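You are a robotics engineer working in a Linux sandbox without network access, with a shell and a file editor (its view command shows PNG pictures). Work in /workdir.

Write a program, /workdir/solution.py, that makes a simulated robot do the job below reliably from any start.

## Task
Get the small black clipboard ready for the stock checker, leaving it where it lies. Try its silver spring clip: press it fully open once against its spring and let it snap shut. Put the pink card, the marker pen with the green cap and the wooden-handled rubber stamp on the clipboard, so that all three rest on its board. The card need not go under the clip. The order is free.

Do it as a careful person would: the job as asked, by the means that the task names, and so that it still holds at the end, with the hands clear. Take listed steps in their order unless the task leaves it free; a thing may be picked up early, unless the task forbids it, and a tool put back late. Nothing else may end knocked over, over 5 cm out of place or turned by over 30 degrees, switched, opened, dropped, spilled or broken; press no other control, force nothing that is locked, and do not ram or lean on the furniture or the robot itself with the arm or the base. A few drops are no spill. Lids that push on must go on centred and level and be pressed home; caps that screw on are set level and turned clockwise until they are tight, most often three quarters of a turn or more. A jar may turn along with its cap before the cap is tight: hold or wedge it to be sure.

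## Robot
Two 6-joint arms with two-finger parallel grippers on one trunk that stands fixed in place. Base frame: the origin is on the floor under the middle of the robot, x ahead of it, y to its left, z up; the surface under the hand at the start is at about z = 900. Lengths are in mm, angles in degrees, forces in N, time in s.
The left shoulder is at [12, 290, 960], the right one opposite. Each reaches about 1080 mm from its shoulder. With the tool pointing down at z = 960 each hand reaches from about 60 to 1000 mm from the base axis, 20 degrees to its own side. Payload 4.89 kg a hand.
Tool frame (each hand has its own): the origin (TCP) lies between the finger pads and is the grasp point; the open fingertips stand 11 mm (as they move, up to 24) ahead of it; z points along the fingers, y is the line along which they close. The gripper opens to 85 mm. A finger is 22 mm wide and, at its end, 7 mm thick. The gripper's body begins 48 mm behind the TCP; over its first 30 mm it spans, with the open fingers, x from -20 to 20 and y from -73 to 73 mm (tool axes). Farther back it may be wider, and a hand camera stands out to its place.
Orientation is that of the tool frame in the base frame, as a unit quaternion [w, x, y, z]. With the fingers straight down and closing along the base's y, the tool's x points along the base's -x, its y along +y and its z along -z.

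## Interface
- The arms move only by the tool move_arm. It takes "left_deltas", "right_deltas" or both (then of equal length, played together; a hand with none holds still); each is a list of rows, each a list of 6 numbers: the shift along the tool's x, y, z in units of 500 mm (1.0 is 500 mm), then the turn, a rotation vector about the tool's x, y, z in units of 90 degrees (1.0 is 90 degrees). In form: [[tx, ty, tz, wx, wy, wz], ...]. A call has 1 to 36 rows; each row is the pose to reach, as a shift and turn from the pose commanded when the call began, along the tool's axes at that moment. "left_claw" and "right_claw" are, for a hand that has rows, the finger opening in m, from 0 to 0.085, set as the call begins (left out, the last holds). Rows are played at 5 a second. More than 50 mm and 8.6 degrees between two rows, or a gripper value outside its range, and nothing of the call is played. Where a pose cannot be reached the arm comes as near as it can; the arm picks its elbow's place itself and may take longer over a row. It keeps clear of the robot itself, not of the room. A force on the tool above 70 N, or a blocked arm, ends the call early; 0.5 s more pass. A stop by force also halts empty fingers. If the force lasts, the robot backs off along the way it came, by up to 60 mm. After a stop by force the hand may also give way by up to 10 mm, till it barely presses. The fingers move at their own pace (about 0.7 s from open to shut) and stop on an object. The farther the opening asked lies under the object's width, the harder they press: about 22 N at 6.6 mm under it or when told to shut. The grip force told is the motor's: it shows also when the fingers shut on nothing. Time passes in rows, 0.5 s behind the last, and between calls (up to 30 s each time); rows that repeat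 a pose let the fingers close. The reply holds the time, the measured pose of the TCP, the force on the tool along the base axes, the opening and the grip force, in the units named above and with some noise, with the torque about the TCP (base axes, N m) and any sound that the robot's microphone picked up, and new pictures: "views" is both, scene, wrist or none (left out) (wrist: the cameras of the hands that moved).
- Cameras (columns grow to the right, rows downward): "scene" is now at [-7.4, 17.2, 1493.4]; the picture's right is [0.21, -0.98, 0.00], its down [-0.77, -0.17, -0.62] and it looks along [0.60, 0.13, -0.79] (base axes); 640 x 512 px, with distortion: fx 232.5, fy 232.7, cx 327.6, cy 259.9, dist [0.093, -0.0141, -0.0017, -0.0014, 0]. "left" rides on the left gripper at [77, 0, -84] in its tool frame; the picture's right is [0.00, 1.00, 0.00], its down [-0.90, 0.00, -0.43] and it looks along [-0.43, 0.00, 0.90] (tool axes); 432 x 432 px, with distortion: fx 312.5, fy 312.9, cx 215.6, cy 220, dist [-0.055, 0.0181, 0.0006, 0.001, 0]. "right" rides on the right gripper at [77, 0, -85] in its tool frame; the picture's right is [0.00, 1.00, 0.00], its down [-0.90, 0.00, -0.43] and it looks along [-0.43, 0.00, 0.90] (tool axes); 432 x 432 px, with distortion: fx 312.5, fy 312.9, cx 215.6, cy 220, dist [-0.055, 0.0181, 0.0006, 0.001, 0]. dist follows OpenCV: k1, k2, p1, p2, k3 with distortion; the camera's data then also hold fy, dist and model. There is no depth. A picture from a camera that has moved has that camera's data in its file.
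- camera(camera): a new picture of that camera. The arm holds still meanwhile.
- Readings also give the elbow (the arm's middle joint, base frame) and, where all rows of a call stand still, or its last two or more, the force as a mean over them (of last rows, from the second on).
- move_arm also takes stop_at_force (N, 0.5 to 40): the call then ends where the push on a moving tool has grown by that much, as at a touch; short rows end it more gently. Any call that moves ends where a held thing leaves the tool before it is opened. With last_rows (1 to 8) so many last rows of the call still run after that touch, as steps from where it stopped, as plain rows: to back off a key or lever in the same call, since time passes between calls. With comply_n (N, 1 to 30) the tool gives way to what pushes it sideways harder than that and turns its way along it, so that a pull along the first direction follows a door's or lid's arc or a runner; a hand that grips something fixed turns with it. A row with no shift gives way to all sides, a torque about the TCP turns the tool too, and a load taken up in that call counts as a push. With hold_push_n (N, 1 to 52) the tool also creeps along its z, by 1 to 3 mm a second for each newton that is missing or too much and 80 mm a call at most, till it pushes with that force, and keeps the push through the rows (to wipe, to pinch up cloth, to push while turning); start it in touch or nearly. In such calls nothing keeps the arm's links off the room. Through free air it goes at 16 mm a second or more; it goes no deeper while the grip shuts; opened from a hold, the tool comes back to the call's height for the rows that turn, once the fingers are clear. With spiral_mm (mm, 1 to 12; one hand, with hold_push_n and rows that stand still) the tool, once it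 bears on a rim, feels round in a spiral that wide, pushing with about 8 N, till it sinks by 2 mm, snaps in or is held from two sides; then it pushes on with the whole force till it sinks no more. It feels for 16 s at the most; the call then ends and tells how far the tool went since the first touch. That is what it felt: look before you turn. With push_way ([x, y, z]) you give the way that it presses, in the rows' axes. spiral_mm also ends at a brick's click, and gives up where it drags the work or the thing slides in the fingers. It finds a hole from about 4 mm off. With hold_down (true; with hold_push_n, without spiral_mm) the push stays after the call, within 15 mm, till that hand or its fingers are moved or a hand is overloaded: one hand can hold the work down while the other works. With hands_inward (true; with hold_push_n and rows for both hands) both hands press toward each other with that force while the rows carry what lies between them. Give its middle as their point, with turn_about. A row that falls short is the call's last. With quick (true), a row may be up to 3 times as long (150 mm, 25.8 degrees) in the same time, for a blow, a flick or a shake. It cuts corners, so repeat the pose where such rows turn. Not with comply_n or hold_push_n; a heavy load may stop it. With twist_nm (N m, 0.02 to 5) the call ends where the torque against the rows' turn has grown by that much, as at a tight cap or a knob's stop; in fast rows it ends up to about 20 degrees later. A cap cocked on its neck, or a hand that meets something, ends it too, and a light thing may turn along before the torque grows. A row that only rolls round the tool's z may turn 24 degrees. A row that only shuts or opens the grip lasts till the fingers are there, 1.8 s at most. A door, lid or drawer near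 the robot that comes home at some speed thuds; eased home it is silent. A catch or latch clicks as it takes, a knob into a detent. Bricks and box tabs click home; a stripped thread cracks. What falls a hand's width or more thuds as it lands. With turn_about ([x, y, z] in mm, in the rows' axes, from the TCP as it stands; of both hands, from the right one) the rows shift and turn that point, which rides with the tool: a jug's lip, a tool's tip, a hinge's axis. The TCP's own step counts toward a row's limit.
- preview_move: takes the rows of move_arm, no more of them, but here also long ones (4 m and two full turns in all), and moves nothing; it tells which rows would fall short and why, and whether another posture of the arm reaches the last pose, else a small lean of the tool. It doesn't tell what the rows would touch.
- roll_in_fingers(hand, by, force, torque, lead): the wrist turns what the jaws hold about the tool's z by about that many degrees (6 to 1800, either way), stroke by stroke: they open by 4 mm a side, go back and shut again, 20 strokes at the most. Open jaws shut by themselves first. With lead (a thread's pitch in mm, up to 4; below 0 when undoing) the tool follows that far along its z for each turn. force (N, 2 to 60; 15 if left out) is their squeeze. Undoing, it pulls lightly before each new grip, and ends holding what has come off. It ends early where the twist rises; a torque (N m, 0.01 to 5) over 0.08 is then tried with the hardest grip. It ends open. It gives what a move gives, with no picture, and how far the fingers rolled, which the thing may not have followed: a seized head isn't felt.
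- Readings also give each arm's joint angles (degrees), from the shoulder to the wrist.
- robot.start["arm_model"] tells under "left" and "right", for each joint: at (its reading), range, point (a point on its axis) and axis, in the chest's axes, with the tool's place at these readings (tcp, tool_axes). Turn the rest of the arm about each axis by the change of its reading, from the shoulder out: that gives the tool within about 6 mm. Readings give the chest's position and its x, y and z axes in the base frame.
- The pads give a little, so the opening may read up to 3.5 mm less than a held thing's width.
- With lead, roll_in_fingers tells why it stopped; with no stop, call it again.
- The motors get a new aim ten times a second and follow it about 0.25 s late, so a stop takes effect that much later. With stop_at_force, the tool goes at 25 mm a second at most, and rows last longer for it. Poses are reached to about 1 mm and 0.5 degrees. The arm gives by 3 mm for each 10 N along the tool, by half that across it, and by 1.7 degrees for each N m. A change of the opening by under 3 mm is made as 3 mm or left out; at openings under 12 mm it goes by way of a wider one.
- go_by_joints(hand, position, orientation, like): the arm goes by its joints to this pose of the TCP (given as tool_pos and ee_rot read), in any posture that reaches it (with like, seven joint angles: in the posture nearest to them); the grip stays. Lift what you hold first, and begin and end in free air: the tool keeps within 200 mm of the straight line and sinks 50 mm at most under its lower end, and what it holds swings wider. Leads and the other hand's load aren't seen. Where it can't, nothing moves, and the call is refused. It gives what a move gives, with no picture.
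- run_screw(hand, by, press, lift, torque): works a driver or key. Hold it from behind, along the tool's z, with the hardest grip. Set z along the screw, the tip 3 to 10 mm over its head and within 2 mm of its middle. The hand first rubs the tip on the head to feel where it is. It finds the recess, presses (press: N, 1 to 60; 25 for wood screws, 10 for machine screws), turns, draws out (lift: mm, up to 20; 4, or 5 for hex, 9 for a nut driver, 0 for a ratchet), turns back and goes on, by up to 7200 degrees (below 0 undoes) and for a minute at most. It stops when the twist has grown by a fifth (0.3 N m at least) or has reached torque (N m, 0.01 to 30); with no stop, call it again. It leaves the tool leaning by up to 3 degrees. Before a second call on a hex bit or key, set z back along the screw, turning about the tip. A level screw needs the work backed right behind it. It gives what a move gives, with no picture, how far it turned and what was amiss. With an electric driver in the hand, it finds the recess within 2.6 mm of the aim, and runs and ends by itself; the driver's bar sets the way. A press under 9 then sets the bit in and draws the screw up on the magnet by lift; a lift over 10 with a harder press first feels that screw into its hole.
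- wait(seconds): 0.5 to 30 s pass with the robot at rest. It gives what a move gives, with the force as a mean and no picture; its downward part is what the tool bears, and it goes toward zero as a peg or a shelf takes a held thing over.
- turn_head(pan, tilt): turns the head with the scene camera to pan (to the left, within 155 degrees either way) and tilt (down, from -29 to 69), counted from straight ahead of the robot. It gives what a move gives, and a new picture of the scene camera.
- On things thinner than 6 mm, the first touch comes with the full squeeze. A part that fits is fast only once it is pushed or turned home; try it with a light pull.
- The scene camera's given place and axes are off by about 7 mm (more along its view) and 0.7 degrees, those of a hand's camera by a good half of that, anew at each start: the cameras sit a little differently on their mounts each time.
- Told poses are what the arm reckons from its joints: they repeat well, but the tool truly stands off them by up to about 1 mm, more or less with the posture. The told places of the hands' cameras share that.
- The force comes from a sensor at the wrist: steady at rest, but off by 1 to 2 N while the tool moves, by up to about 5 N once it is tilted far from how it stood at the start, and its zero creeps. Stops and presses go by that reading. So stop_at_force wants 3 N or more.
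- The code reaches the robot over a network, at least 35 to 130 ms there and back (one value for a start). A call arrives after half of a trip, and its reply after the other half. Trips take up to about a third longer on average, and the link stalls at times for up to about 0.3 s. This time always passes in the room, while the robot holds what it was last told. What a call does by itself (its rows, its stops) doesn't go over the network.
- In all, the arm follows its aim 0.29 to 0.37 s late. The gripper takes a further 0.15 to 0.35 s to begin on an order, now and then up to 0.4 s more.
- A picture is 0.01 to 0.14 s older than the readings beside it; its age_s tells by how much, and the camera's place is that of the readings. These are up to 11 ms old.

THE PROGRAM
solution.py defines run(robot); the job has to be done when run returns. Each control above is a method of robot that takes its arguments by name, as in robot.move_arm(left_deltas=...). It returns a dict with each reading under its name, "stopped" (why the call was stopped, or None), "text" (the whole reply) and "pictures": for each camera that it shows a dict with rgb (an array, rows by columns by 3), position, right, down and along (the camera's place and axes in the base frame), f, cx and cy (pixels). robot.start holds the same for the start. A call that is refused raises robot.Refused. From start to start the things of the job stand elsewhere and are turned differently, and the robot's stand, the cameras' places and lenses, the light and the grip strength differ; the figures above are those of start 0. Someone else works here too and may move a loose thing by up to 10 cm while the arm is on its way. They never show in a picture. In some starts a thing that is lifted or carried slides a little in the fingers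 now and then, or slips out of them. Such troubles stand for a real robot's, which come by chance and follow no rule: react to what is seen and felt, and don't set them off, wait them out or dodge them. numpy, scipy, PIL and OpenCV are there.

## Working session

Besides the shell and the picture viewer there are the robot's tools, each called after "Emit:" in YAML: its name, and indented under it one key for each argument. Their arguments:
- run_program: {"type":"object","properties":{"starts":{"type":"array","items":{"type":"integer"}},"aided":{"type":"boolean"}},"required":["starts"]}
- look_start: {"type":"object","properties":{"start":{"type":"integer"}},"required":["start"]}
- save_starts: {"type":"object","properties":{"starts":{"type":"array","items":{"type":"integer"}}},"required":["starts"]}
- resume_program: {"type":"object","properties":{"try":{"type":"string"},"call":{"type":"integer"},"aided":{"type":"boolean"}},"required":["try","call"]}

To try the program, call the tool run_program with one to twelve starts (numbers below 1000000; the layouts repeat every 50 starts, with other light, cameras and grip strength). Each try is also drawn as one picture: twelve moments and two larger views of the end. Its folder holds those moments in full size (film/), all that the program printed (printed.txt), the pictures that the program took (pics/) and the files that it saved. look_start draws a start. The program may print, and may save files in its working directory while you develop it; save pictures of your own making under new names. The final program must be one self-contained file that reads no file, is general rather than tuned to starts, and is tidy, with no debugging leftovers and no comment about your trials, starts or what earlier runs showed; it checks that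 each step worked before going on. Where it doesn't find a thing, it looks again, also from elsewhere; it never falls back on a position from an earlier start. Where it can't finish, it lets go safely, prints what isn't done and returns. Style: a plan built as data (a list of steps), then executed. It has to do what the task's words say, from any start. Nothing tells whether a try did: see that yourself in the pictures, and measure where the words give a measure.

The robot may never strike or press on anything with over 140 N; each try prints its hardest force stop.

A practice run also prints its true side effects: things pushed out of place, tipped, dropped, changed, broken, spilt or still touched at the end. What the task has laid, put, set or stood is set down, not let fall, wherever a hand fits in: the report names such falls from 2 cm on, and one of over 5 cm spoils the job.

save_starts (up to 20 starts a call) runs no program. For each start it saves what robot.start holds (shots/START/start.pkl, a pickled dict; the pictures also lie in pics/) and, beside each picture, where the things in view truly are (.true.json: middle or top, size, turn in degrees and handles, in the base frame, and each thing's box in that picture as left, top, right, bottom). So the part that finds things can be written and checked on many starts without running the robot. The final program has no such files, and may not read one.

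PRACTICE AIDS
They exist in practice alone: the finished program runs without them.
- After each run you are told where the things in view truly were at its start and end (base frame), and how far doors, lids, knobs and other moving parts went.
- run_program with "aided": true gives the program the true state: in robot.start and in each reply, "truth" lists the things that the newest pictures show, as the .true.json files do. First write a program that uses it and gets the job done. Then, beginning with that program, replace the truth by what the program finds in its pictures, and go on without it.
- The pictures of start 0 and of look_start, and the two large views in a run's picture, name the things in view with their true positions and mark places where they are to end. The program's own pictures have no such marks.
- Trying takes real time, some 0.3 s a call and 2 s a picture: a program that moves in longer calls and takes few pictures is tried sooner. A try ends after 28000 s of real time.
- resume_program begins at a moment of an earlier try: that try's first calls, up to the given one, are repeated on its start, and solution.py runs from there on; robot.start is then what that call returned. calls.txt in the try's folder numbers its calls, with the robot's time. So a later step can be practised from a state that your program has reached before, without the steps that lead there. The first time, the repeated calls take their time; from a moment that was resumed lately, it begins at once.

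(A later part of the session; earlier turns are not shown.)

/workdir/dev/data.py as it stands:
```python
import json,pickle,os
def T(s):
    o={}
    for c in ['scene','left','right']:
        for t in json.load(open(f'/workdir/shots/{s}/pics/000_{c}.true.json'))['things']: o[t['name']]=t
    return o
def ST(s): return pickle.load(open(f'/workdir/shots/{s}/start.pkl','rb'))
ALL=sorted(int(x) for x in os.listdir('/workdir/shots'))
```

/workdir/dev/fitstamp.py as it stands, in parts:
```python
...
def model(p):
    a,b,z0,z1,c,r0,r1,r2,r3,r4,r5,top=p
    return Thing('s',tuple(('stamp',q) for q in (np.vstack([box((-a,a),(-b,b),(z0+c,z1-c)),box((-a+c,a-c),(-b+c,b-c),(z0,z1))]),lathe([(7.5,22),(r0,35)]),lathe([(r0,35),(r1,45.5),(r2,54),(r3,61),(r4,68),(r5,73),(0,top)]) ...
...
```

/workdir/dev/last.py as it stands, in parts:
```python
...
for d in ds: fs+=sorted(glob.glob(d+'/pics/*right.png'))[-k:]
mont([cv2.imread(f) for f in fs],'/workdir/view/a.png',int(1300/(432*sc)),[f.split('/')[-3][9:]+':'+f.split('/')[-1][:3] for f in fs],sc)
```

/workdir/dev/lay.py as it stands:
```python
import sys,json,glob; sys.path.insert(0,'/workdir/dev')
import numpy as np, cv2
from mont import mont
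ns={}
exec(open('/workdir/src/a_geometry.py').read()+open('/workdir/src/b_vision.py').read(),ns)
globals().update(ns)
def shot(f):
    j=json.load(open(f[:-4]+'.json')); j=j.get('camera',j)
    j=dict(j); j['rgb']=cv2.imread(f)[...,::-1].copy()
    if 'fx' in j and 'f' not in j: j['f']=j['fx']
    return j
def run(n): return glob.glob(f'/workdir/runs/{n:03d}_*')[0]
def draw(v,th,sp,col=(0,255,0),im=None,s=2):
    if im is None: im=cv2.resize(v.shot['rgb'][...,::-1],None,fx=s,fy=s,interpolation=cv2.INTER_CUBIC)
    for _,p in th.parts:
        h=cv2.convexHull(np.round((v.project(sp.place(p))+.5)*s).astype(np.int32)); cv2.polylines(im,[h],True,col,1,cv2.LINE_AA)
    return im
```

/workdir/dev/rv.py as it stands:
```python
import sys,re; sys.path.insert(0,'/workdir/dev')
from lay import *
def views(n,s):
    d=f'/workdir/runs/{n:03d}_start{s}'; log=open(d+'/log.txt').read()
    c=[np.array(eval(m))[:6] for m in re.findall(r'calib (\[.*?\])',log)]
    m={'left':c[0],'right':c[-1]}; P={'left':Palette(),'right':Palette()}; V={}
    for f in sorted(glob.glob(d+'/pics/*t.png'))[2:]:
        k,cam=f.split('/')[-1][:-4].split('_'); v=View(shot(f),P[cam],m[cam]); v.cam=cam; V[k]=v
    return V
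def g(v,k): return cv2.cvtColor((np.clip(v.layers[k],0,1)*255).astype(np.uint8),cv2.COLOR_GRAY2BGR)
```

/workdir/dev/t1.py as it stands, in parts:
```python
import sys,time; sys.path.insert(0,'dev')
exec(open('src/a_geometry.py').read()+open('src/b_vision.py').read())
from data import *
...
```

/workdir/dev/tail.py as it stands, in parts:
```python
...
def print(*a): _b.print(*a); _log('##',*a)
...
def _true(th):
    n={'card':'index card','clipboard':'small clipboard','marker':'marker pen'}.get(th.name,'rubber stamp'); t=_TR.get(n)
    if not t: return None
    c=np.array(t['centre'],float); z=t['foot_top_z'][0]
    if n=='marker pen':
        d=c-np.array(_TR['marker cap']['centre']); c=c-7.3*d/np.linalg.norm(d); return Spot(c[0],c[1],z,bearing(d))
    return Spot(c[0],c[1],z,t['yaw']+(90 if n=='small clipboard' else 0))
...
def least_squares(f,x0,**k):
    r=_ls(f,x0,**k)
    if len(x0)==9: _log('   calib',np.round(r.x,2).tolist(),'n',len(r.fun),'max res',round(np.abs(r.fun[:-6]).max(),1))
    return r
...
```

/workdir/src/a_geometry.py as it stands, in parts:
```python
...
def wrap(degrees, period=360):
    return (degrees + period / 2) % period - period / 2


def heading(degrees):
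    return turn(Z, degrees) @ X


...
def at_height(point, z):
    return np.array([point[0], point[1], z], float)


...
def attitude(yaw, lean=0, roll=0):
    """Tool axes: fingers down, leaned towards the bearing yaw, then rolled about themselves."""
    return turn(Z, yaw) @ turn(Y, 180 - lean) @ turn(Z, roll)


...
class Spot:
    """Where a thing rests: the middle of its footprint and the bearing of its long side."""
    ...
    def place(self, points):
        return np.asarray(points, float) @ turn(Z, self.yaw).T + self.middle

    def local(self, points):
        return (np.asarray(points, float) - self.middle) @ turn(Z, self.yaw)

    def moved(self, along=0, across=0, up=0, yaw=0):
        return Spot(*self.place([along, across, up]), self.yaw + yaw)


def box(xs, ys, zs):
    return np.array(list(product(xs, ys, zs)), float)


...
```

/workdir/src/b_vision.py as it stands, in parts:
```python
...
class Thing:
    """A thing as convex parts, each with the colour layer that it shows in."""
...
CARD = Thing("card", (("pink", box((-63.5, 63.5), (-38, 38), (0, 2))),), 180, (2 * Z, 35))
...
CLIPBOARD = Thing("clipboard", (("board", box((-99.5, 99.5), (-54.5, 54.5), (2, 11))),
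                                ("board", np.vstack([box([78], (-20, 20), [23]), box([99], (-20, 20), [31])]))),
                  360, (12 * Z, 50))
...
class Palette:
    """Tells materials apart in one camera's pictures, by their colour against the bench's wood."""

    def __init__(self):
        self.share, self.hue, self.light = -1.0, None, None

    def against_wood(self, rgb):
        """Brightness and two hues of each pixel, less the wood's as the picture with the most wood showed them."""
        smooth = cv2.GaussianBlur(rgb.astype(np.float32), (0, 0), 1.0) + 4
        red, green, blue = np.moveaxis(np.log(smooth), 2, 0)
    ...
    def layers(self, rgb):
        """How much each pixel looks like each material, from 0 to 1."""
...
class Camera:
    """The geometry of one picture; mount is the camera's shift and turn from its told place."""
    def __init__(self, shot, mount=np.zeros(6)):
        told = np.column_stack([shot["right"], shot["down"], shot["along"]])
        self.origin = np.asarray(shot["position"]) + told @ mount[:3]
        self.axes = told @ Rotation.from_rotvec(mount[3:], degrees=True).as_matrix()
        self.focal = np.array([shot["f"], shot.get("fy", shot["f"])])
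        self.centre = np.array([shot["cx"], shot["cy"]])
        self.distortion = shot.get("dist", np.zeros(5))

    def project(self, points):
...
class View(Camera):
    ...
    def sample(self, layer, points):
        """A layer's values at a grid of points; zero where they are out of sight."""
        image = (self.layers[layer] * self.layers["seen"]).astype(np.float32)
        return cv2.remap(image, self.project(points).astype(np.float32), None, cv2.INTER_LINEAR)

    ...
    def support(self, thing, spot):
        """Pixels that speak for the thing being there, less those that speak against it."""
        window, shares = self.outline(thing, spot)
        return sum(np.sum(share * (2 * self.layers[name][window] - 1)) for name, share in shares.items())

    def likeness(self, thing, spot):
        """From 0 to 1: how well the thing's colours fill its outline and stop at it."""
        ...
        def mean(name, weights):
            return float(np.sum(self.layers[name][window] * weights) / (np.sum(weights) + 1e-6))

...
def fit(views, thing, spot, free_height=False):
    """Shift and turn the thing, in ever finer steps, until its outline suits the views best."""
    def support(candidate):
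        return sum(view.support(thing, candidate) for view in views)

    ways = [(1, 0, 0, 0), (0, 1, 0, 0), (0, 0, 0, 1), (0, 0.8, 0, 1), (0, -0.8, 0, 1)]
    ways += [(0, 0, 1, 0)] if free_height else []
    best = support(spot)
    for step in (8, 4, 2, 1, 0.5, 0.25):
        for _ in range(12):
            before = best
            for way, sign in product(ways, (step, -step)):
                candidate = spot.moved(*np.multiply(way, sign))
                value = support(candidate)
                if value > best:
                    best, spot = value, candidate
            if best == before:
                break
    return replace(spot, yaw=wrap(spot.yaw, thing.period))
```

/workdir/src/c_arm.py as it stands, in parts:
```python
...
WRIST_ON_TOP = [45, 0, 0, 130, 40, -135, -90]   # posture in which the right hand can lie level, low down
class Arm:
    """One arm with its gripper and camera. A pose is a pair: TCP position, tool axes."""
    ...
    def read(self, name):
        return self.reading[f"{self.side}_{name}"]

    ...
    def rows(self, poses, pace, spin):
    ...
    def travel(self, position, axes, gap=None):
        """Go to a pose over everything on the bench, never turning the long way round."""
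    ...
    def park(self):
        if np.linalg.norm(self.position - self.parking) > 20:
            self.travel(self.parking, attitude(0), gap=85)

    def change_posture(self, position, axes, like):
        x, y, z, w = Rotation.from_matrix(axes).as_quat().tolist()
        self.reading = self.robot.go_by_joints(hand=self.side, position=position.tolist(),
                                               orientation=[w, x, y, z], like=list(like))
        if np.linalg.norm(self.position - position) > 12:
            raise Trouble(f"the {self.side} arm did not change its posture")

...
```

```bash
cd /workdir && grep -n "calib\|measure card" runs/016_start*/log.txt | cut -c1-170 | head -40; cat runs/016_start11/pics/049_right.json; cat runs/016_start24/pics/049_right.json
```

```text
runs/016_start11/log.txt:6:   calib [3.9, -1.22, -1.41, 0.16, 0.03, -0.06, 4.56, 1.65, -0.23] n 26 max res 3.0
runs/016_start11/log.txt:8:   27 measure card (579.9,-377.7,900.0,-88.5) [0.89, 0.9] err(-2.1,-5.7,0.0,0.5)
runs/016_start11/log.txt:9:   calib [2.8, -0.62, -0.89, 0.11, 0.24, 0.01, -5.24, 0.16, -0.31] n 26 max res 1.9
runs/016_start11/log.txt:24:   75 measure card (579.1,-373.2,900.0,-88.5) [0.91, 0.9] err(-2.9,-1.2,0.0,0.5)
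runs/016_start11/log.txt:29:   93 measure card (613.0,-197.4,900.0,-40.8) [0.9, 0.91] err(-2.0,-1.4,0.0,-0.8)
runs/016_start11/log.txt:33:   106 measure card (587.5,-158.8,900.0,-23.5) [0.9, 0.9] err(-1.5,-0.8,0.0,-0.5)
runs/016_start11/log.txt:36:   118 measure card (518.5,-146.8,900.0,-4.8) [0.92, 0.91] err(-2.5,-1.8,0.0,0.2)
runs/016_start11/log.txt:39:   135 measure card (783.4,-231.7,912.0,-12.2) [0.95, 0.93] err(-1.6,-0.7,0.0,-0.2)
runs/016_start11/log.txt:80:   231 measure card (784.1,-231.1,912.0,-11.8) [0.93, 0.91] err(-0.9,-0.1,1.0,0.2)
runs/016_start13/log.txt:6:   calib [-1.33, -1.01, -1.0, 0.1, -0.17, -0.04, -1.26, 2.06, 0.23] n 26 max res 2.2
runs/016_start13/log.txt:8:   27 measure card (501.0,-302.4,900.0,83.0) [0.93, 0.94] err(3.0,-3.4,0.0,0.0)
runs/016_start13/log.txt:9:   calib [3.76, -2.71, -1.76, 0.05, 0.16, -0.03, 3.26, 3.71, -0.04] n 26 max res 2.0
runs/016_start13/log.txt:23:   66 measure card (497.5,-298.9,900.0,83.0) [0.95, 0.93] err(-0.5,0.1,0.0,0.0)
runs/016_start13/log.txt:28:   82 measure card (536.5,-345.9,900.0,82.5) [0.95, 0.94] err(-0.5,0.1,0.0,0.5)
runs/016_start13/log.txt:33:   98 measure card (516.9,-198.8,900.0,16.5) [0.95, 0.94] err(-0.1,0.2,0.0,0.5)
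runs/016_start13/log.txt:37:   111 measure card (472.3,-200.2,900.0,3.2) [0.97, 0.95] err(-0.7,-0.2,0.0,0.2)
runs/016_start13/log.txt:40:   128 measure card (733.5,-281.7,912.0,-11.8) [0.98, 0.98] err(0.5,0.3,0.0,0.2)
runs/016_start13/log.txt:81:   223 measure card (732.3,-280.2,912.0,-12.2) [0.91, 0.85] err(-0.7,0.8,2.0,0.8)
runs/016_start20/log.txt:6:   calib [-2.05, -4.18, -3.63, 0.29, -0.07, -0.08, -0.35, 5.64, -0.02] n 26 max res 2.9
runs/016_start20/log.txt:8:   27 measure card (424.9,-14.5,900.0,-87.2) [0.96, 0.95] err(-0.1,2.5,0.0,-0.2)
runs/016_start20/log.txt:9:   calib [-0.71, -2.31, -1.01, -0.04, -0.14, -0.05, 2.13, -1.52, 0.3] n 26 max res 1.2
runs/016_start20/log.txt:23:   66 measure card (424.2,-16.7,900.0,-86.8) [0.98, 0.99] err(-0.8,0.3,0.0,0.2)
runs/016_start20/log.txt:28:   82 measure card (450.5,-102.5,900.0,-46.8) [0.98, 0.99] err(-1.5,0.5,0.0,0.2)
runs/016_start20/log.txt:32:   95 measure card (453.3,-103.0,900.0,-44.0) [0.98, 0.99] err(-1.7,0.0,0.0,0.0)
runs/016_start20/log.txt:36:   108 measure card (455.1,-104.7,900.0,-42.0) [0.98, 0.99] err(-0.9,0.3,0.0,0.0)
runs/016_start20/log.txt:40:   121 measure card (456.8,-105.0,900.0,-40.0) [0.98, 0.99] err(-1.2,1.0,0.0,0.0)
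runs/016_start20/log.txt:44:   134 measure card (458.5,-104.5,900.0,-37.8) [0.98, 1.0] err(-1.5,0.5,0.0,0.2)
runs/016_start20/log.txt:48:   147 measure card (459.6,-105.1,900.0,-36.0) [0.98, 1.0] err(-1.4,-0.1,0.0,0.0)
runs/016_start20/log.txt:52:   160 measure card (461.3,-104.4,900.0,-34.0) [0.98, 0.99] err(-1.7,0.6,0.0,0.0)
runs/016_start20/log.txt:56:   173 measure card (461.8,-105.1,900.0,-32.5) [0.98, 1.0] err(-1.2,0.9,0.0,-0.5)
runs/016_start20/log.txt:59:   182 measure card (462.1,-105.1,900.0,-32.5) [0.99, 1.0] err(-0.9,0.9,0.0,-0.5)
runs/016_start20/log.txt:64:   197 measure card (463.3,-104.7,900.0,-30.8) [0.98, 1.0] err(-0.7,0.3,0.0,0.2)
runs/016_start20/log.txt:68:   210 measure card (464.3,-105.0,900.0,-29.2) [0.98, 0.99] err(-0.7,0.0,0.0,-0.2)
runs/016_start20/log.txt:72:   223 measure card (465.0,-104.6,900.0,-28.0) [0.99, 0.99] err(-1.0,0.4,0.0,0.0)
runs/016_start20/log.txt:76:   236 measure card (466.5,-104.3,900.0,-26.8) [0.99, 1.0] err(-0.5,0.7,0.0,0.2)
runs/016_start20/log.txt:80:   249 measure card (466.8,-104.5,900.0,-25.5) [0.99, 1.0] err(-1.2,0.5,0.0,-0.5)
runs/016_start20/log.txt:84:   262 measure card (466.5,-104.8,900.0,-24.5) [0.99, 1.0] err(-1.5,0.2,0.0,-0.5)
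runs/016_start20/log.txt:88:   275 measure card (467.0,-104.3,900.0,-23.2) [0.99, 0.99] err(-1.0,0.7,0.0,-0.2)
runs/016_start20/log.txt:92:   288 measure card (417.9,-102.4,900.0,-4.0) [0.98, 0.98] err(-2.1,0.6,0.0,0.0)
runs/016_start20/log.txt:95:   297 measure card (417.9,-102.8,900.0,-3.8) [0.97, 0.98] err(-2.1,0.2,0.0,0.2)
{"position": [755.2, -269.0, 1139.1], "right": [-0.4232, 0.9061, -0.0015], "down": [0.7836, 0.3668, 0.5013], "along": [0.4547, 0.2108, -0.8653], "f": 312.5, "cx": 215.6, "cy": 220.0, "fy": 312.9, "dist": [-0.055, 0.0181, 0.0006, 0.001, 0], "model": "radial", "age_s": 0.052}cat: runs/016_start24/pics/049_right.json: No such file or directory
```

```bash
cd /workdir && cat > /tmp/a.py <<'E'
import sys; sys.path.insert(0,'/workdir/dev')
from rv import *
from data import T
ims=[]
us=np.arange(-120,120,0.25); vs=np.arange(70,-70,-0.25)
U,W=np.meshgrid(us,vs)
for s in (11,13,20,24):
    V=views(16,s); t=T(s)['small clipboard']; true=Spot(*t['centre'][:2],900,t['yaw']+90); true=replace(true,yaw=wrap(true.yaw,180)); print(true)
    ks=[k for k in V if V[k].cam=='right' and V[k].likeness(CLIPBOARD,true)>0.8 and V[k].sample('seen',true.place(CLIPBOARD.parts[0][1])[None]).min()>0.9]
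    print(ks)
    row=[]
    for k in (ks[0],ks[-1]):
        v=V[k]
        P=true.place(np.stack([U,W,np.full_like(U,12)],-1))
        im=cv2.remap(v.shot['rgb'][...,::-1],v.project(P).astype(np.float32),None,cv2.INTER_CUBIC)
        for u in range(-100,101,10): cv2.line(im,(int((u+120)*4),0),(int((u+120)*4),30 if u%50 else 560),(0,255,0),1)
        for w in (-55,55): cv2.line(im,(0,int((70-w)*4)),(960,int((70-w)*4)),(0,255,0),1)
        row.append(im)
    ims.append(np.hstack(row))
cv2.imwrite('view/a.png',cv2.resize(np.vstack(ims),None,fx=.7,fy=.7,interpolation=cv2.INTER_AREA))
E
python3 /tmp/a.py
```

```text
Spot(x=835.0, y=-225.0, z=900, yaw=-12.0)
['049', '052', '054', '057', '064', '066', '073', '076', '083', '085', '163', '222', '224', '239', '241', '247', '249', '270']
Spot(x=785.0, y=-275.0, z=900, yaw=-12.0)
['032', '039', '052', '054', '057', '073', '075', '080', '090', '092', '119', '135', '153', '156', '211', '213', '215', '229', '232', '238', '240', '254', '259', '261']
Spot(x=735.0, y=-175.0, z=900, yaw=-12.0)
['037', '053', '055', '058', '074', '076', '101', '117', '132', '147', '162', '177', '192', '206', '209', '212', '216', '232', '246', '261', '275', '289', '302', '316', '330', '333', '336', '340', '347', '349', '353', '361', '363', '367', '374', '376', '381', '414', '441', '443', '457', '459', '465', '467', '484', '486', '500', '504', '525', '556', '586']
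Spot(x=835.0, y=-225.0, z=900, yaw=-12.0)
['033', '038', '053', '055', '058', '074', '077', '082', '100', '115', '129', '143', '157', '171', '185', '198', '201', '204', '208', '224', '238', '251', '265', '278', '292', '305', '319', '322', '324', '328', '344', '358', '372', '388', '390', '458', '460', '474', '476', '482', '484', '498', '502', '504']
```

View /workdir/view/a.png

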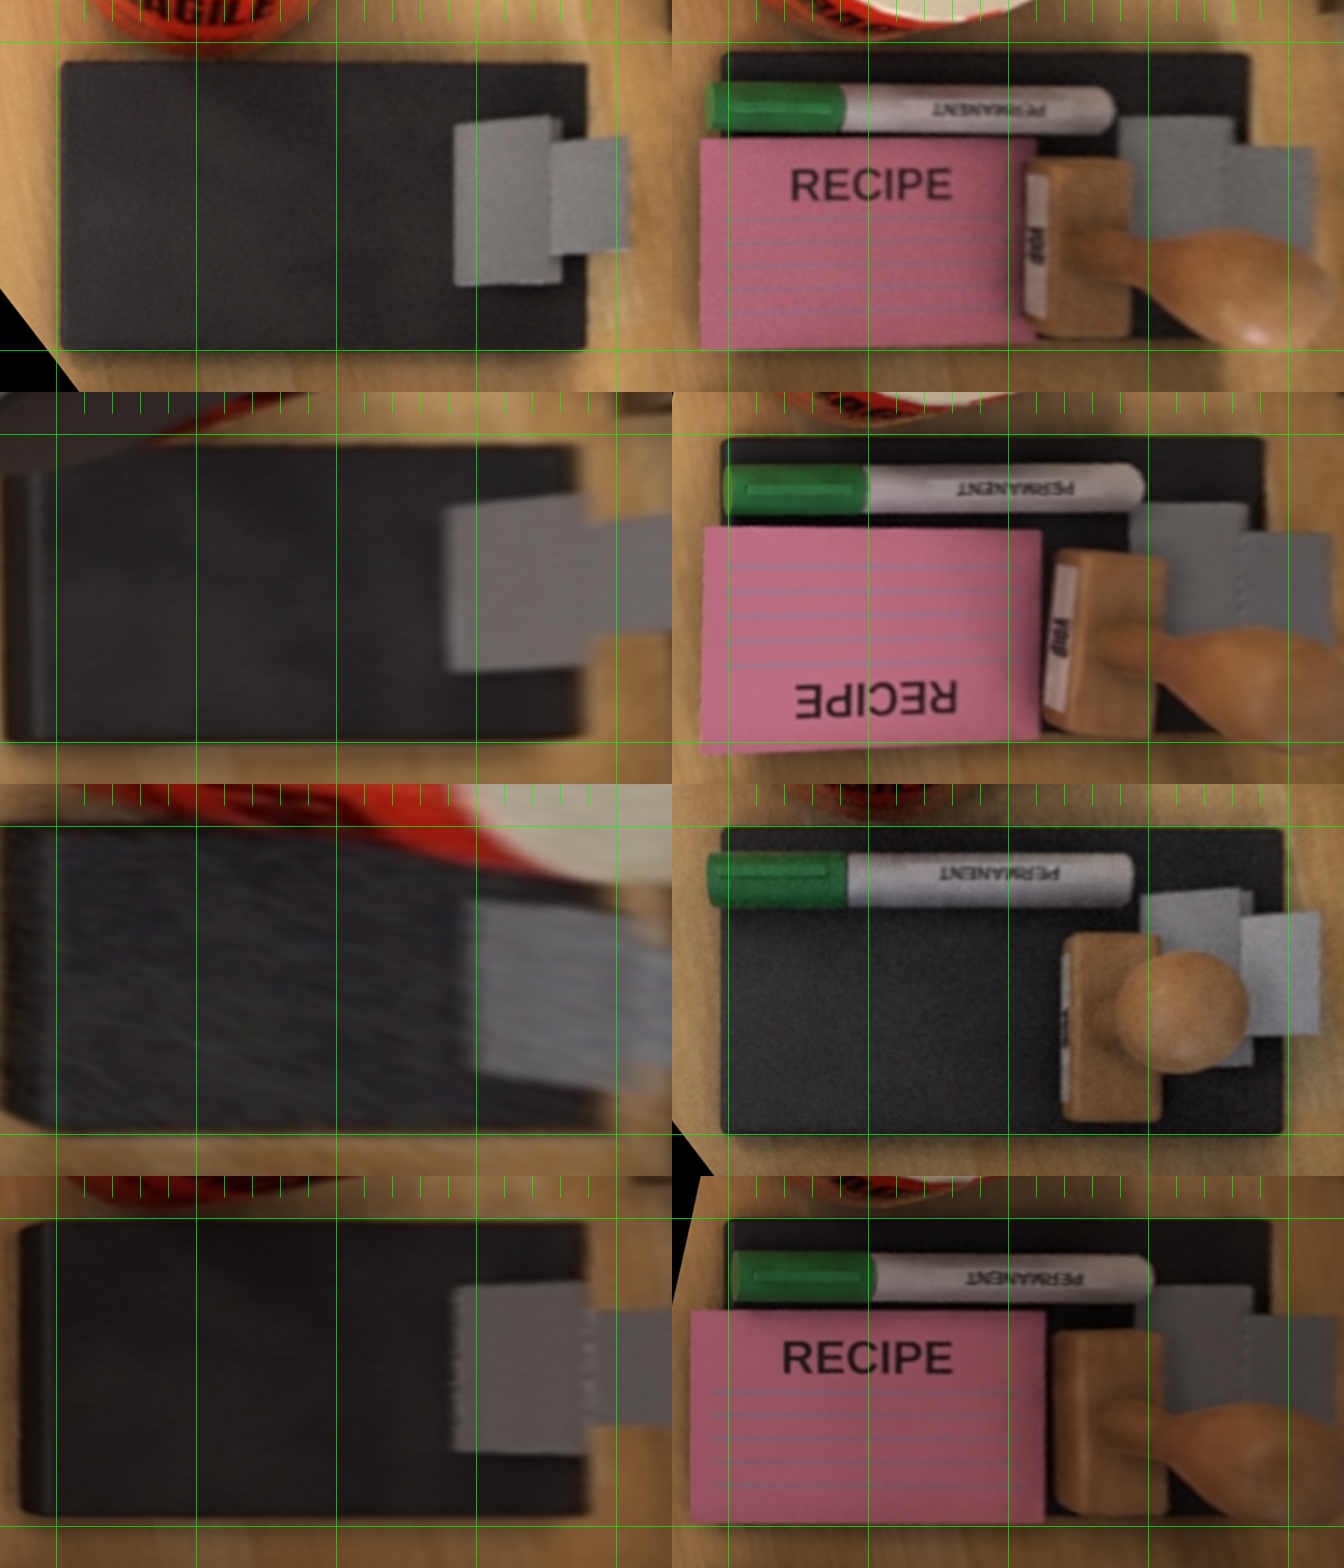

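```bash
cd /workdir && cat > /tmp/a.py <<'E'
import sys; sys.path.insert(0,'/workdir/dev')
from rv import *
from data import T,ST
from scipy.optimize import minimize
def fitbox(Vs,true,layer,x0,th):
    def sc(p):
        u0,u1,v0,v1,z=p
        t=Thing('x',((layer,box((u0,u1),(v0,v1),(max(z-th,0) if th<5 else 0,z))),),180,None)
        return -sum(v.support(t,true) for v in Vs)
    p=np.array(x0,float); best=sc(p)
    for step in (2,1,.5,.25):
        for _ in range(20):
            b=best
            for d in list(np.eye(5))+[np.array([1,-1,1,-1,2.]),np.array([1,1,0,0,2.])]:
                for sg in (step,-step):
                    c=sc(p+sg*d)
                    if c<best: best,p=c,p+sg*d
            if b==best: break
    return p
for s in (11,13,20,24):
    V=views(16,s); t=T(s)['small clipboard']; true=Spot(*t['centre'][:2],900,wrap(t['yaw']+90,180))
    ks=[k for k in V if int(k)<90 and V[k].cam=='right' and V[k].likeness(CLIPBOARD,true)>0.8 and V[k].sample('seen',true.place(CLIPBOARD.parts[0][1])[None]).min()>0.9]
    for k in ks: V[k].layers['x']=np.maximum(V[k].layers['dark'],0.5*V[k].layers['grey'])
    print(s,'f',V[ks[0]].focal,'board',len(ks),fitbox([V[k] for k in ks],true,'x',[-100,100,-55,55,12],12))
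    t=T(s)['index card']; true=Spot(*t['centre'][:2],900,t['yaw'])
    ks=[k for k in V if 25<int(k)<47 and V[k].cam=='right' and V[k].likeness(CARD,true)>0.7]
    print(s,'card',len(ks),fitbox([V[k] for k in ks],true,'pink',[-63.5,63.5,-38,38,2],2))
E
python3 /tmp/a.py
```

```text
11 f [312.5 312.9] board 10 [-99.25  94.   -54.75  51.5    2.5 ]
11 card 7 [-61.    61.5  -39.25  32.75  -2.5 ]
13 f [312.5 312.9] board 8 [-99.    97.25 -54.25  53.75   5.5 ]
13 card 7 [-62.25  62.75 -37.75  36.5   -0.25]
20 f [312.5 312.9] board 6 [-101.75   98.    -55.5    55.     10.  ]
20 card 7 [-64.25  63.75 -40.    37.     3.  ]
24 f [312.5 312.9] board 8 [-98.5   98.   -53.    55.25   6.  ]
24 card 7 [-61.75  63.75 -37.75  37.     0.  ]
```

```bash
cd /workdir && cat > /tmp/a.py <<'E'
import sys; sys.path.insert(0,'/workdir/dev')
from rv import *
from data import T,ST,ALL
print({(round(ST(s)['pictures']['right']['f'],1),round(ST(s)['pictures']['left']['f'],1),round(ST(s)['pictures']['scene']['f'],1)) for s in ALL})
def edges(v,layer,spot,xs,ys,z):
    # sub-pixel edge points along the four top edges
    out=[]
    C=np.array([[xs[0],ys[0],z],[xs[1],ys[0],z],[xs[1],ys[1],z],[xs[0],ys[1],z]],float)
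    for i in range(4):
        a,b=C[i],C[(i+1)%4]; d=(b-a)/np.linalg.norm(b-a); n=np.array([d[1],-d[0],0])
        for t in np.linspace(.15,.85,8):
            p=a+t*(b-a); ts=np.arange(-9,9.01,.25)
            P=spot.place(p+ts[:,None]*n)[None]
            if v.sample('seen',P).min()<.99: continue
            px=v.project(P).astype(np.float32)
            rgb=cv2.remap(v.shot['rgb'].astype(np.float32),px,None,cv2.INTER_LINEAR)[0]
            i0,i1=rgb[:8].mean(0),rgb[-8:].mean(0)
            if v.sample(layer,P)[0,:8].mean()<.6 or v.sample(layer,P)[0,-8:].mean()>.3: continue
            w=(rgb-i1)@(i0-i1)/np.sum((i0-i1)**2)
            e=ts[0]+.25*(np.sum(np.clip(w,0,1))-.5)
            out.append((v.project(spot.place(p+e*n)),spot.place(p),spot.place(p+d),))
    return out
for s in (11,13,20,24):
    V=views(16,s); t=T(s)['index card']; true=Spot(*t['centre'][:2],900,t['yaw'])
    last={11:90,13:80,20:79,24:80}[s]
    ks=[k for k in V if 25<int(k)<=last and V[k].cam=='right' and V[k].likeness(CARD,true)>0.6]
    E={k:edges(V[k],'pink',true,(-63.5,63.5),(-38,38),1.5) for k in ks}
    print(s,{k:(len(E[k]),int(np.linalg.norm(V[k].origin-true.middle))) for k in ks})
    for freef in (0,1):
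        def res(x):
            r=[]
            for k in ks:
                c=Camera(V[k].shot,x[:6]); c.focal=c.focal*(1+x[9]/100*freef)
                for px,p,q in E[k]:
                    f=lambda w: true.moved(x[6],x[7],0,x[8]).place(true.local(w))
                    a,b=c.project(f(p)),c.project(f(q)); d=(b-a)/np.linalg.norm(b-a)
                    r.append((px-a)@[d[1],-d[0]]-x[10])
            return np.r_[r,x[:6]/[20,20,20,2,2,2],x[6:9]/2,x[9]/10]
        R=least_squares(res,np.zeros(11),loss='soft_l1')
        print('   ',np.round(R.x,2).tolist(),'rms',np.sqrt(np.mean(R.fun**2)).round(2))
E
python3 /tmp/a.py
```

```text
{(312.5, 312.5, 307.9), (312.5, 312.5, 301.0), (312.5, 312.5, 253.1), (312.5, 312.5, 287.7), (312.5, 312.5, 310.1), (312.5, 312.5, 278.3), (312.5, 312.5, 276.9), (312.5, 312.5, 235.3), (312.5, 312.5, 302.3), (312.5, 312.5, 282.0), (312.5, 312.5, 250.7), (312.5, 312.5, 256.2), (312.5, 312.5, 270.6), (312.5, 312.5, 273.1), (312.5, 312.5, 311.8), (312.5, 312.5, 233.0), (312.5, 312.5, 256.8), (312.5, 312.5, 262.7), (312.5, 312.5, 274.7), (312.5, 312.5, 245.5), (312.5, 312.5, 268.3), (312.5, 312.5, 297.1), (312.5, 312.5, 225.7), (312.5, 312.5, 286.3), (312.5, 312.5, 315.5), (312.5, 312.5, 224.6), (312.5, 312.5, 289.8), (312.5, 312.5, 301.2), (312.5, 312.5, 278.9), (312.5, 312.5, 250.4), (312.5, 312.5, 243.8), (312.5, 312.5, 301.8), (312.5, 312.5, 287.4), (312.5, 312.5, 281.5), (312.5, 312.5, 287.9), (312.5, 312.5, 226.5), (312.5, 312.5, 249.8), (312.5, 312.5, 270.2), (312.5, 312.5, 232.5), (312.5, 312.5, 259.4), (312.5, 312.5, 305.5), (312.5, 312.5, 285.7), (312.5, 312.5, 271.9), (312.5, 312.5, 317.5), (312.5, 312.5, 227.8), (312.5, 312.5, 274.4), (312.5, 312.5, 252.9), (312.5, 312.5, 233.3), (312.5, 312.5, 298.4)}
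11 {'030': (32, 261), '033': (32, 267), '035': (32, 263), '037': (32, 280), '040': (32, 262), '042': (32, 285), '044': (32, 264), '088': (32, 261), '090': (32, 269)}
    [4.01, 7.19, -15.83, 0.7, 0.04, -0.58, 0.08, -0.88, 1.13, 0.0, -2.2] rms 1.03
    [3.86, 6.91, -12.83, 0.66, 0.07, -0.58, 0.08, -0.91, 1.13, -1.12, -2.2] rms 1.03
13 {'030': (32, 260), '032': (32, 265), '035': (32, 262), '037': (32, 279), '039': (32, 261), '042': (32, 282), '044': (32, 263), '078': (32, 263), '080': (32, 268)}
    [3.68, 0.02, -0.94, 0.41, 0.1, 0.24, -0.02, 0.12, -0.06, 0.0, 0.43] rms 0.5
    [3.56, -0.63, 5.86, 0.3, 0.13, 0.26, -0.04, 0.06, -0.06, -2.67, 0.44] rms 0.49
20 {'030': (32, 258), '033': (32, 268), '035': (32, 263), '037': (32, 283), '040': (32, 260), '043': (32, 280), '045': (32, 263), '079': (32, 259)}
    [-1.53, -4.41, -1.93, -0.44, 0.05, 0.04, -0.25, -1.13, -0.1, 0.0, -1.45] rms 0.62
    [-1.55, -4.57, 0.81, -0.48, 0.05, 0.06, -0.26, -1.16, -0.12, -1.11, -1.46] rms 0.62
24 {'030': (32, 260), '033': (32, 266), '035': (32, 260), '038': (32, 280), '040': (32, 259), '043': (32, 281), '045': (32, 261), '079': (32, 259)}
    [1.37, 4.69, -2.71, -0.27, 0.07, -0.02, 1.02, -0.52, 0.48, 0.0, -1.0] rms 0.43
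    [1.36, 3.94, 4.61, -0.42, 0.07, 0.02, 1.06, -0.46, 0.46, -2.92, -1.02] rms 0.42
```

```bash
cd /workdir && cat > /tmp/b.py <<'E'
import sys; sys.path.insert(0,'/workdir/dev')
from rv import *
from data import T,ST,ALL
us=np.arange(-80,80,0.25); vs=np.arange(55,-55,-0.25)
U,W=np.meshgrid(us,vs); rows=[]
for s,ks in ((11,('030','033','035')),(11,('037','040','044')),(20,('030','033','035'))):
    V=views(16,s); t=T(s)['index card']; true=Spot(*t['centre'][:2],900,t['yaw']); row=[]
    for k in ks:
        v=V[k]; P=true.place(np.stack([U,W,np.full_like(U,2)],-1))
        im=cv2.remap(v.shot['rgb'][...,::-1],v.project(P).astype(np.float32),None,cv2.INTER_CUBIC)
        cv2.rectangle(im,(int(16.5*4),17*4),(int(143.5*4),93*4),(0,255,0),1); row.append(im)
    rows.append(np.hstack(row))
cv2.imwrite('view/a.png',cv2.resize(np.vstack(rows),None,fx=.8,fy=.8,interpolation=cv2.INTER_AREA))
E
python3 /tmp/b.py
```

```text
(no output)
```

View /workdir/view/a.png

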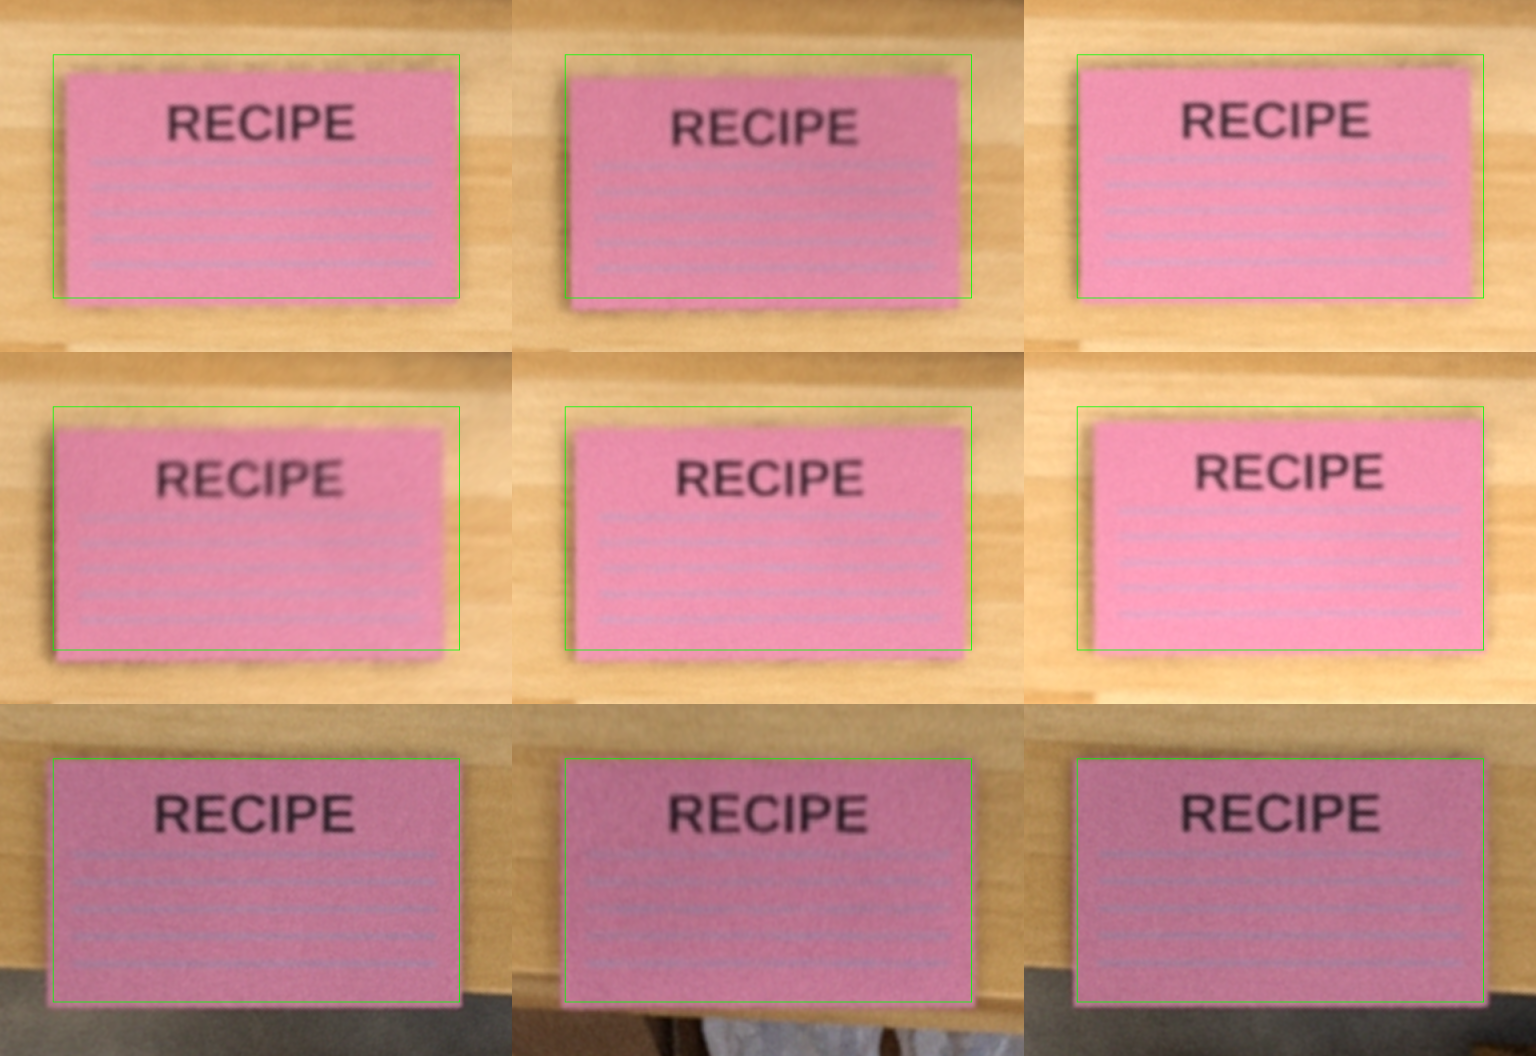

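```bash
cd /workdir && python3 - <<'E'
import re
p='src/b_vision.py'; s=open(p).read()
s=s.replace("""    ways += [(0, 0, 1, 0)] if free_height else []
""","""    if free_height:
        sight = spot.local(np.mean([view.origin for view in views], axis=0))
        ways.append((*sight / sight[2], 0))
""")
open(p,'w').write(s)
E
cat > /tmp/a.py <<'E'
import sys; sys.path.insert(0,'/workdir/dev')
from rv import *
from data import T,ST,ALL
for s in (11,13,20,24):
    V=views(16,s); t=T(s)['index card']; true=Spot(*t['centre'][:2],900,t['yaw'])
    ks=[k for k in V if 25<int(k)<=46 and V[k].cam=='right']
    ends=np.array([[-40,0,2],[40,0,2.]]); shots=[];marks=[]
    for k in ks:
        v=V[k]; Camera.__init__(v,v.shot)
        here=fit([v],CARD,true,free_height=True); shots.append(v.shot); marks.append(v.project(here.place(ends))); print(round(here.z-900,1),end=' ')
    def misses(values):
        points = true.moved(values[6], values[7], 0, values[8]).place(ends)
        pixels = [Camera(shot, values[:6]).project(points) - mark for shot, mark in zip(shots, marks)]
        return np.r_[np.ravel(pixels) / 0.5, values[:6] / [3, 3, 7, 0.3, 0.3, 0.3]]
    R=least_squares(misses,np.zeros(9)); print(s,np.round(R.x,2).tolist(),np.abs(R.fun[:-6]).max().round(1))
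    for k in V:
        if V[k].cam=='right': Camera.__init__(V[k],V[k].shot,R.x[:6])
    t=T(s)['small clipboard']; b=Spot(*t['centre'][:2],900,wrap(t['yaw']+90,180))
    for k in V:
        v=V[k]
        if v.cam=='right' and (int(k)<70 or int(k)>int(max(V))-50) and v.likeness(CLIPBOARD,b)>.6 and np.linalg.norm(v.origin-b.middle)<300:
            f=fit([v],CLIPBOARD,b); print('   ',k,np.round(b.local(f.middle)[:2],1),round(f.yaw-b.yaw,1),round(v.likeness(CLIPBOARD,f),2))
E
python3 /tmp/a.py
```

```text
-14.0 -13.8 -13.0 -13.5 -14.0 -13.2 -14.2 11 [3.02, 2.84, -13.94, -0.17, 0.21, 0.01, 0.11, -1.58, 0.29] 1.6
    049 [-2.5 -1.7] 0.0 0.99
    052 [-2.3 -0.8] 0.2 0.99
    054 [-1.7 -1.2] 0.0 0.99
    057 [-2.5 -0.7] 0.0 0.99
    059 [-3.3  1. ] -1.2 0.98
    064 [-2.  -1.2] 0.0 0.99
    066 [-2.3 -0.8] 0.0 0.99
    068 [-3.5  1.2] -1.2 0.98
    222 [-2.2 -0.7] -0.5 0.97
    224 [-3.  -0.5] -0.5 0.98
    239 [-2.3 -1.5] -0.2 0.96
    247 [-2.1 -0.8] -0.5 0.96
    249 [-3.3 -0.2] -0.5 0.97
    264 [-2.5 -0. ] -0.5 0.9
    266 [-6.  -0.7] -0.5 0.95
    268 [-2.5 -1. ] -0.5 0.91
    270 [-3.3 -0.4] -0.8 0.92
-7.5 -7.5 -7.2 -6.2 -7.5 -7.0 -8.5 13 [3.62, -0.55, -8.96, -0.01, 0.13, 0.03, 0.1, -0.01, -180.02] 1.0
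    049 [-0.5 -0.7] 0.2 0.99
    052 [-0.7 -0. ] 0.0 0.99
    054 [-0.5 -1. ] 0.2 0.99
    057 [-0.7  0.2] 0.2 0.99
    059 [-1.5 -2.5] 1.2 0.96
    213 [-1.2 -0.2] 0.0 0.98
    215 [-2.2  0.5] -0.2 0.99
    229 [-0.8 -0.9] 0.2 0.98
    232 [-1.  -0.7] -0.2 0.99
    238 [-1.  -0.5] 0.2 0.98
    240 [-1.5  0.3] 0.0 0.99
    254 [-1.3 -0.5] 0.0 0.91
    257 [-4.  -0.2] 0.0 0.98
    259 [-1.  -0.5] 0.2 0.93
    261 [-1.5  0. ] -0.2 0.94
4.2 2.0 4.8 1.0 3.0 2.2 4.0 20 [-0.71, -3.11, 1.97, -0.02, -0.15, -0.08, -0.25, -1.66, 0.08] 1.4
    050 [-1.3 -1. ] 0.0 0.99
    053 [-1.8  0. ] -0.2 0.99
    055 [-1.5 -0.7] 0.0 0.99
    058 [-1.7  0. ] 0.0 0.99
    060 [-2.  -0.4] 0.0 0.94
    554 [-2.5 -1. ] -0.2 0.91
    556 [-2.5 -1. ] 0.0 0.94
    584 [-2.5 -1. ] -0.2 0.91
    586 [-2.2 -1. ] 0.0 0.93
-5.0 -7.5 -4.0 -8.2 -6.0 -8.5 -5.0 24 [1.68, 5.03, -3.66, -0.22, -0.04, 0.04, 1.06, -0.89, 0.24] 1.2
    050 [0.  0.8] 0.0 0.99
    053 [-0.3  1.3] -0.2 0.99
    055 [-0.   0.3] -0.2 0.99
    058 [-0.2  1.1] -0.2 0.99
    060 [-0.5  0.8] 0.2 0.91
    458 [-1. -0.] -0.2 0.97
    460 [-1.5  1.3] -0.5 0.98
    474 [-0.3 -0.3] 0.0 0.98
    476 [-1.3  0.3] -0.5 0.98
    482 [-0.7  0.5] -0.2 0.97
    484 [-1.7  1. ] -0.5 0.98
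    498 [-0.5  1. ] -0.2 0.94
    500 [-2.   0.5] 0.0 0.98
    502 [-1. -0.] 0.0 0.95
    504 [-1.   0.8] 0.0 0.94
```

```bash
cd /workdir && cat > /tmp/a.py <<'E'
import sys; sys.path.insert(0,'/workdir/dev')
from rv import *
from data import T,ST,ALL
f=sorted(glob.glob('runs/016_start20/pics/*scene.png'))[1]; sh=shot(f); c=Camera(sh)
xs=np.arange(1100,340,-1.); ys=np.arange(600,-600,-1.)
Yg,Xg=np.meshgrid(ys,xs)
im=cv2.remap(sh['rgb'][...,::-1],c.project(np.stack([Xg,Yg,np.full_like(Xg,900)],-1)).astype(np.float32),None,cv2.INTER_CUBIC)
for s in range(30):
    t=T(s); b=np.array(t['small clipboard']['centre'][:2])-[735,-175]
    for n,col in (('index card',(255,0,255)),('rubber stamp',(0,255,255)),('marker pen',(0,255,0))):
        if n in t:
            p=np.array(t[n]['centre'][:2])-b; q=(int(600-p[1]),int(1100-p[0])); cv2.circle(im,q,4,col,-1)
            if n=='index card':
                d=heading(t[n]['yaw'])*63; cv2.line(im,(int(q[0]-d[1]),int(q[1]-d[0])),(int(q[0]+d[1]),int(q[1]+d[0])),col,1)
for x in range(400,1100,100): cv2.putText(im,str(x),(0,1100-x),0,.5,(255,255,255))
for y in range(-500,600,100): cv2.putText(im,str(y),(600-y,755),0,.5,(255,255,255))
cv2.imwrite('view/a.png',im)
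for n,t in T(20).items(): print(n,t['centre'],t['size'],t.get('yaw'))
E
python3 /tmp/a.py; grep -n "go_by" runs/016_start*/calls.txt | cut -c1-220
```

```text
runs/016_start11/calls.txt:120:120 195.1 s go_by_joints
runs/016_start11/calls.txt:131:131 228.9 s go_by_joints
runs/016_start13/calls.txt:113:113 177.0 s go_by_joints
runs/016_start13/calls.txt:124:124 210.9 s go_by_joints
runs/016_start24/calls.txt:328:328 594.8 s go_by_joints
runs/016_start24/calls.txt:339:339 629.8 s go_by_jointsTraceback (most recent call last):
  File "/tmp/a.py", line 18, in <module>
    for n,t in T(20).items(): print(n,t['centre'],t['size'],t.get('yaw'))
                                                  ~^^^^^^^^
KeyError: 'size'
```

View /workdir/view/a.png

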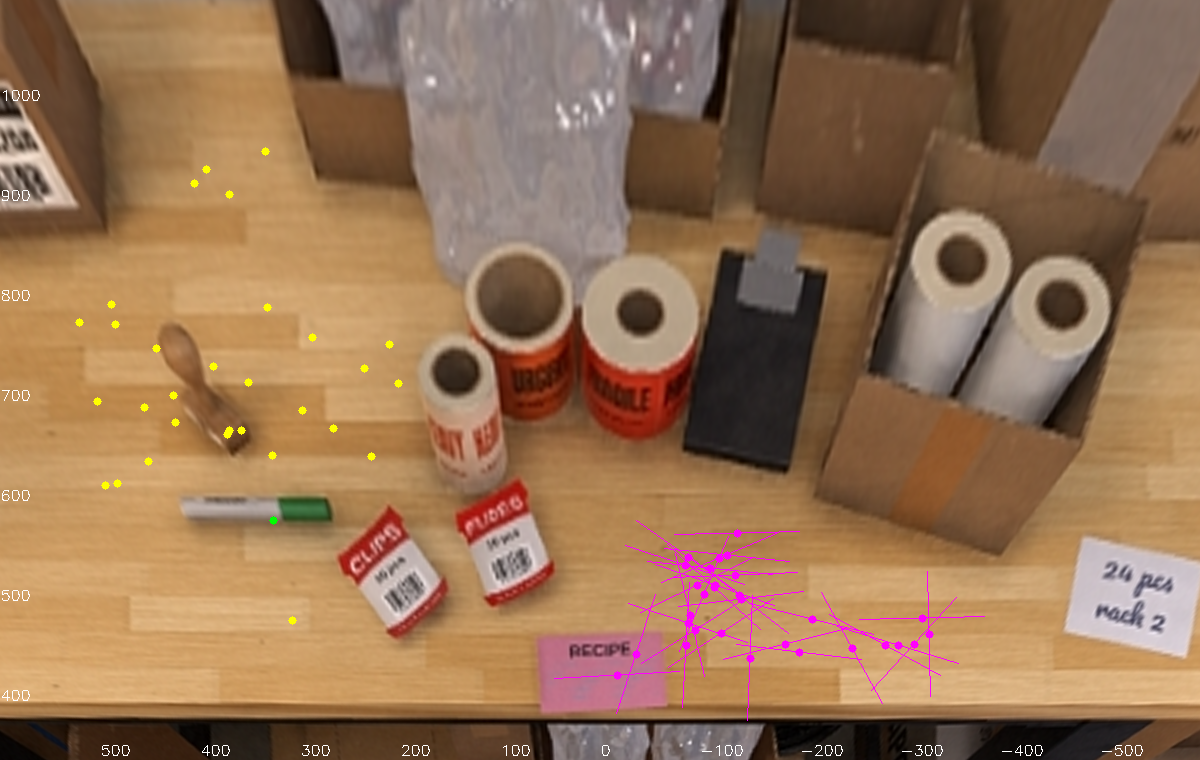

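```bash
cd /workdir && cat src/a_geometry.py src/b_vision.py src/c_arm.py > solution.py && cat >> solution.py <<'E'

def run(robot):
    L,R=Arm(robot,'left'),Arm(robot,'right')
    L.park(); R.park()
    for place in ([400,-200,1120],[400,-290,1120]):
        place=np.array(place,float)
        R.travel(place+[60,0,0],attitude(0),gap=24)
        try: R.change_posture(place,attitude(0,90,90),WRIST_ON_TOP)
        except robot.Refused as e: print('refused',place,str(e)[:100]); continue
        print(place,R.read('joint angles'),R.reading['clock'])
        if place[1]==-200:
          f=open('prev.txt','w')
          for x in (305,355,405):
            for yaw in (-12,0,12):
                line=''
                for y in (-60,-80,-100,-120,-140,-160,-180,-200,-220,-250,-290):
                    a=attitude(yaw,90,90); b=np.array([x+45,y,901.5])-45*a[:,2]
                    poses=[(at_height(b,1050),a),(b,a),(b+45*a[:,2],a)]
                    position,axes=R.position,R.axes
                    rows=[np.r_[(p - position) @ axes / 500, Rotation.from_matrix(axes.T @ a).as_rotvec(degrees=True) / 90].tolist() for p,a in poses]
                    t=robot.preview_move(right_deltas=rows)['text']
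                    f.write(f'{x} {yaw} {y} {t}\n')
        R.change_posture(place+[40,0,0],attitude(0),R.model['at'])
        print(R.read('joint angles'),R.reading['clock'])
E
```

```text
(no output)
```

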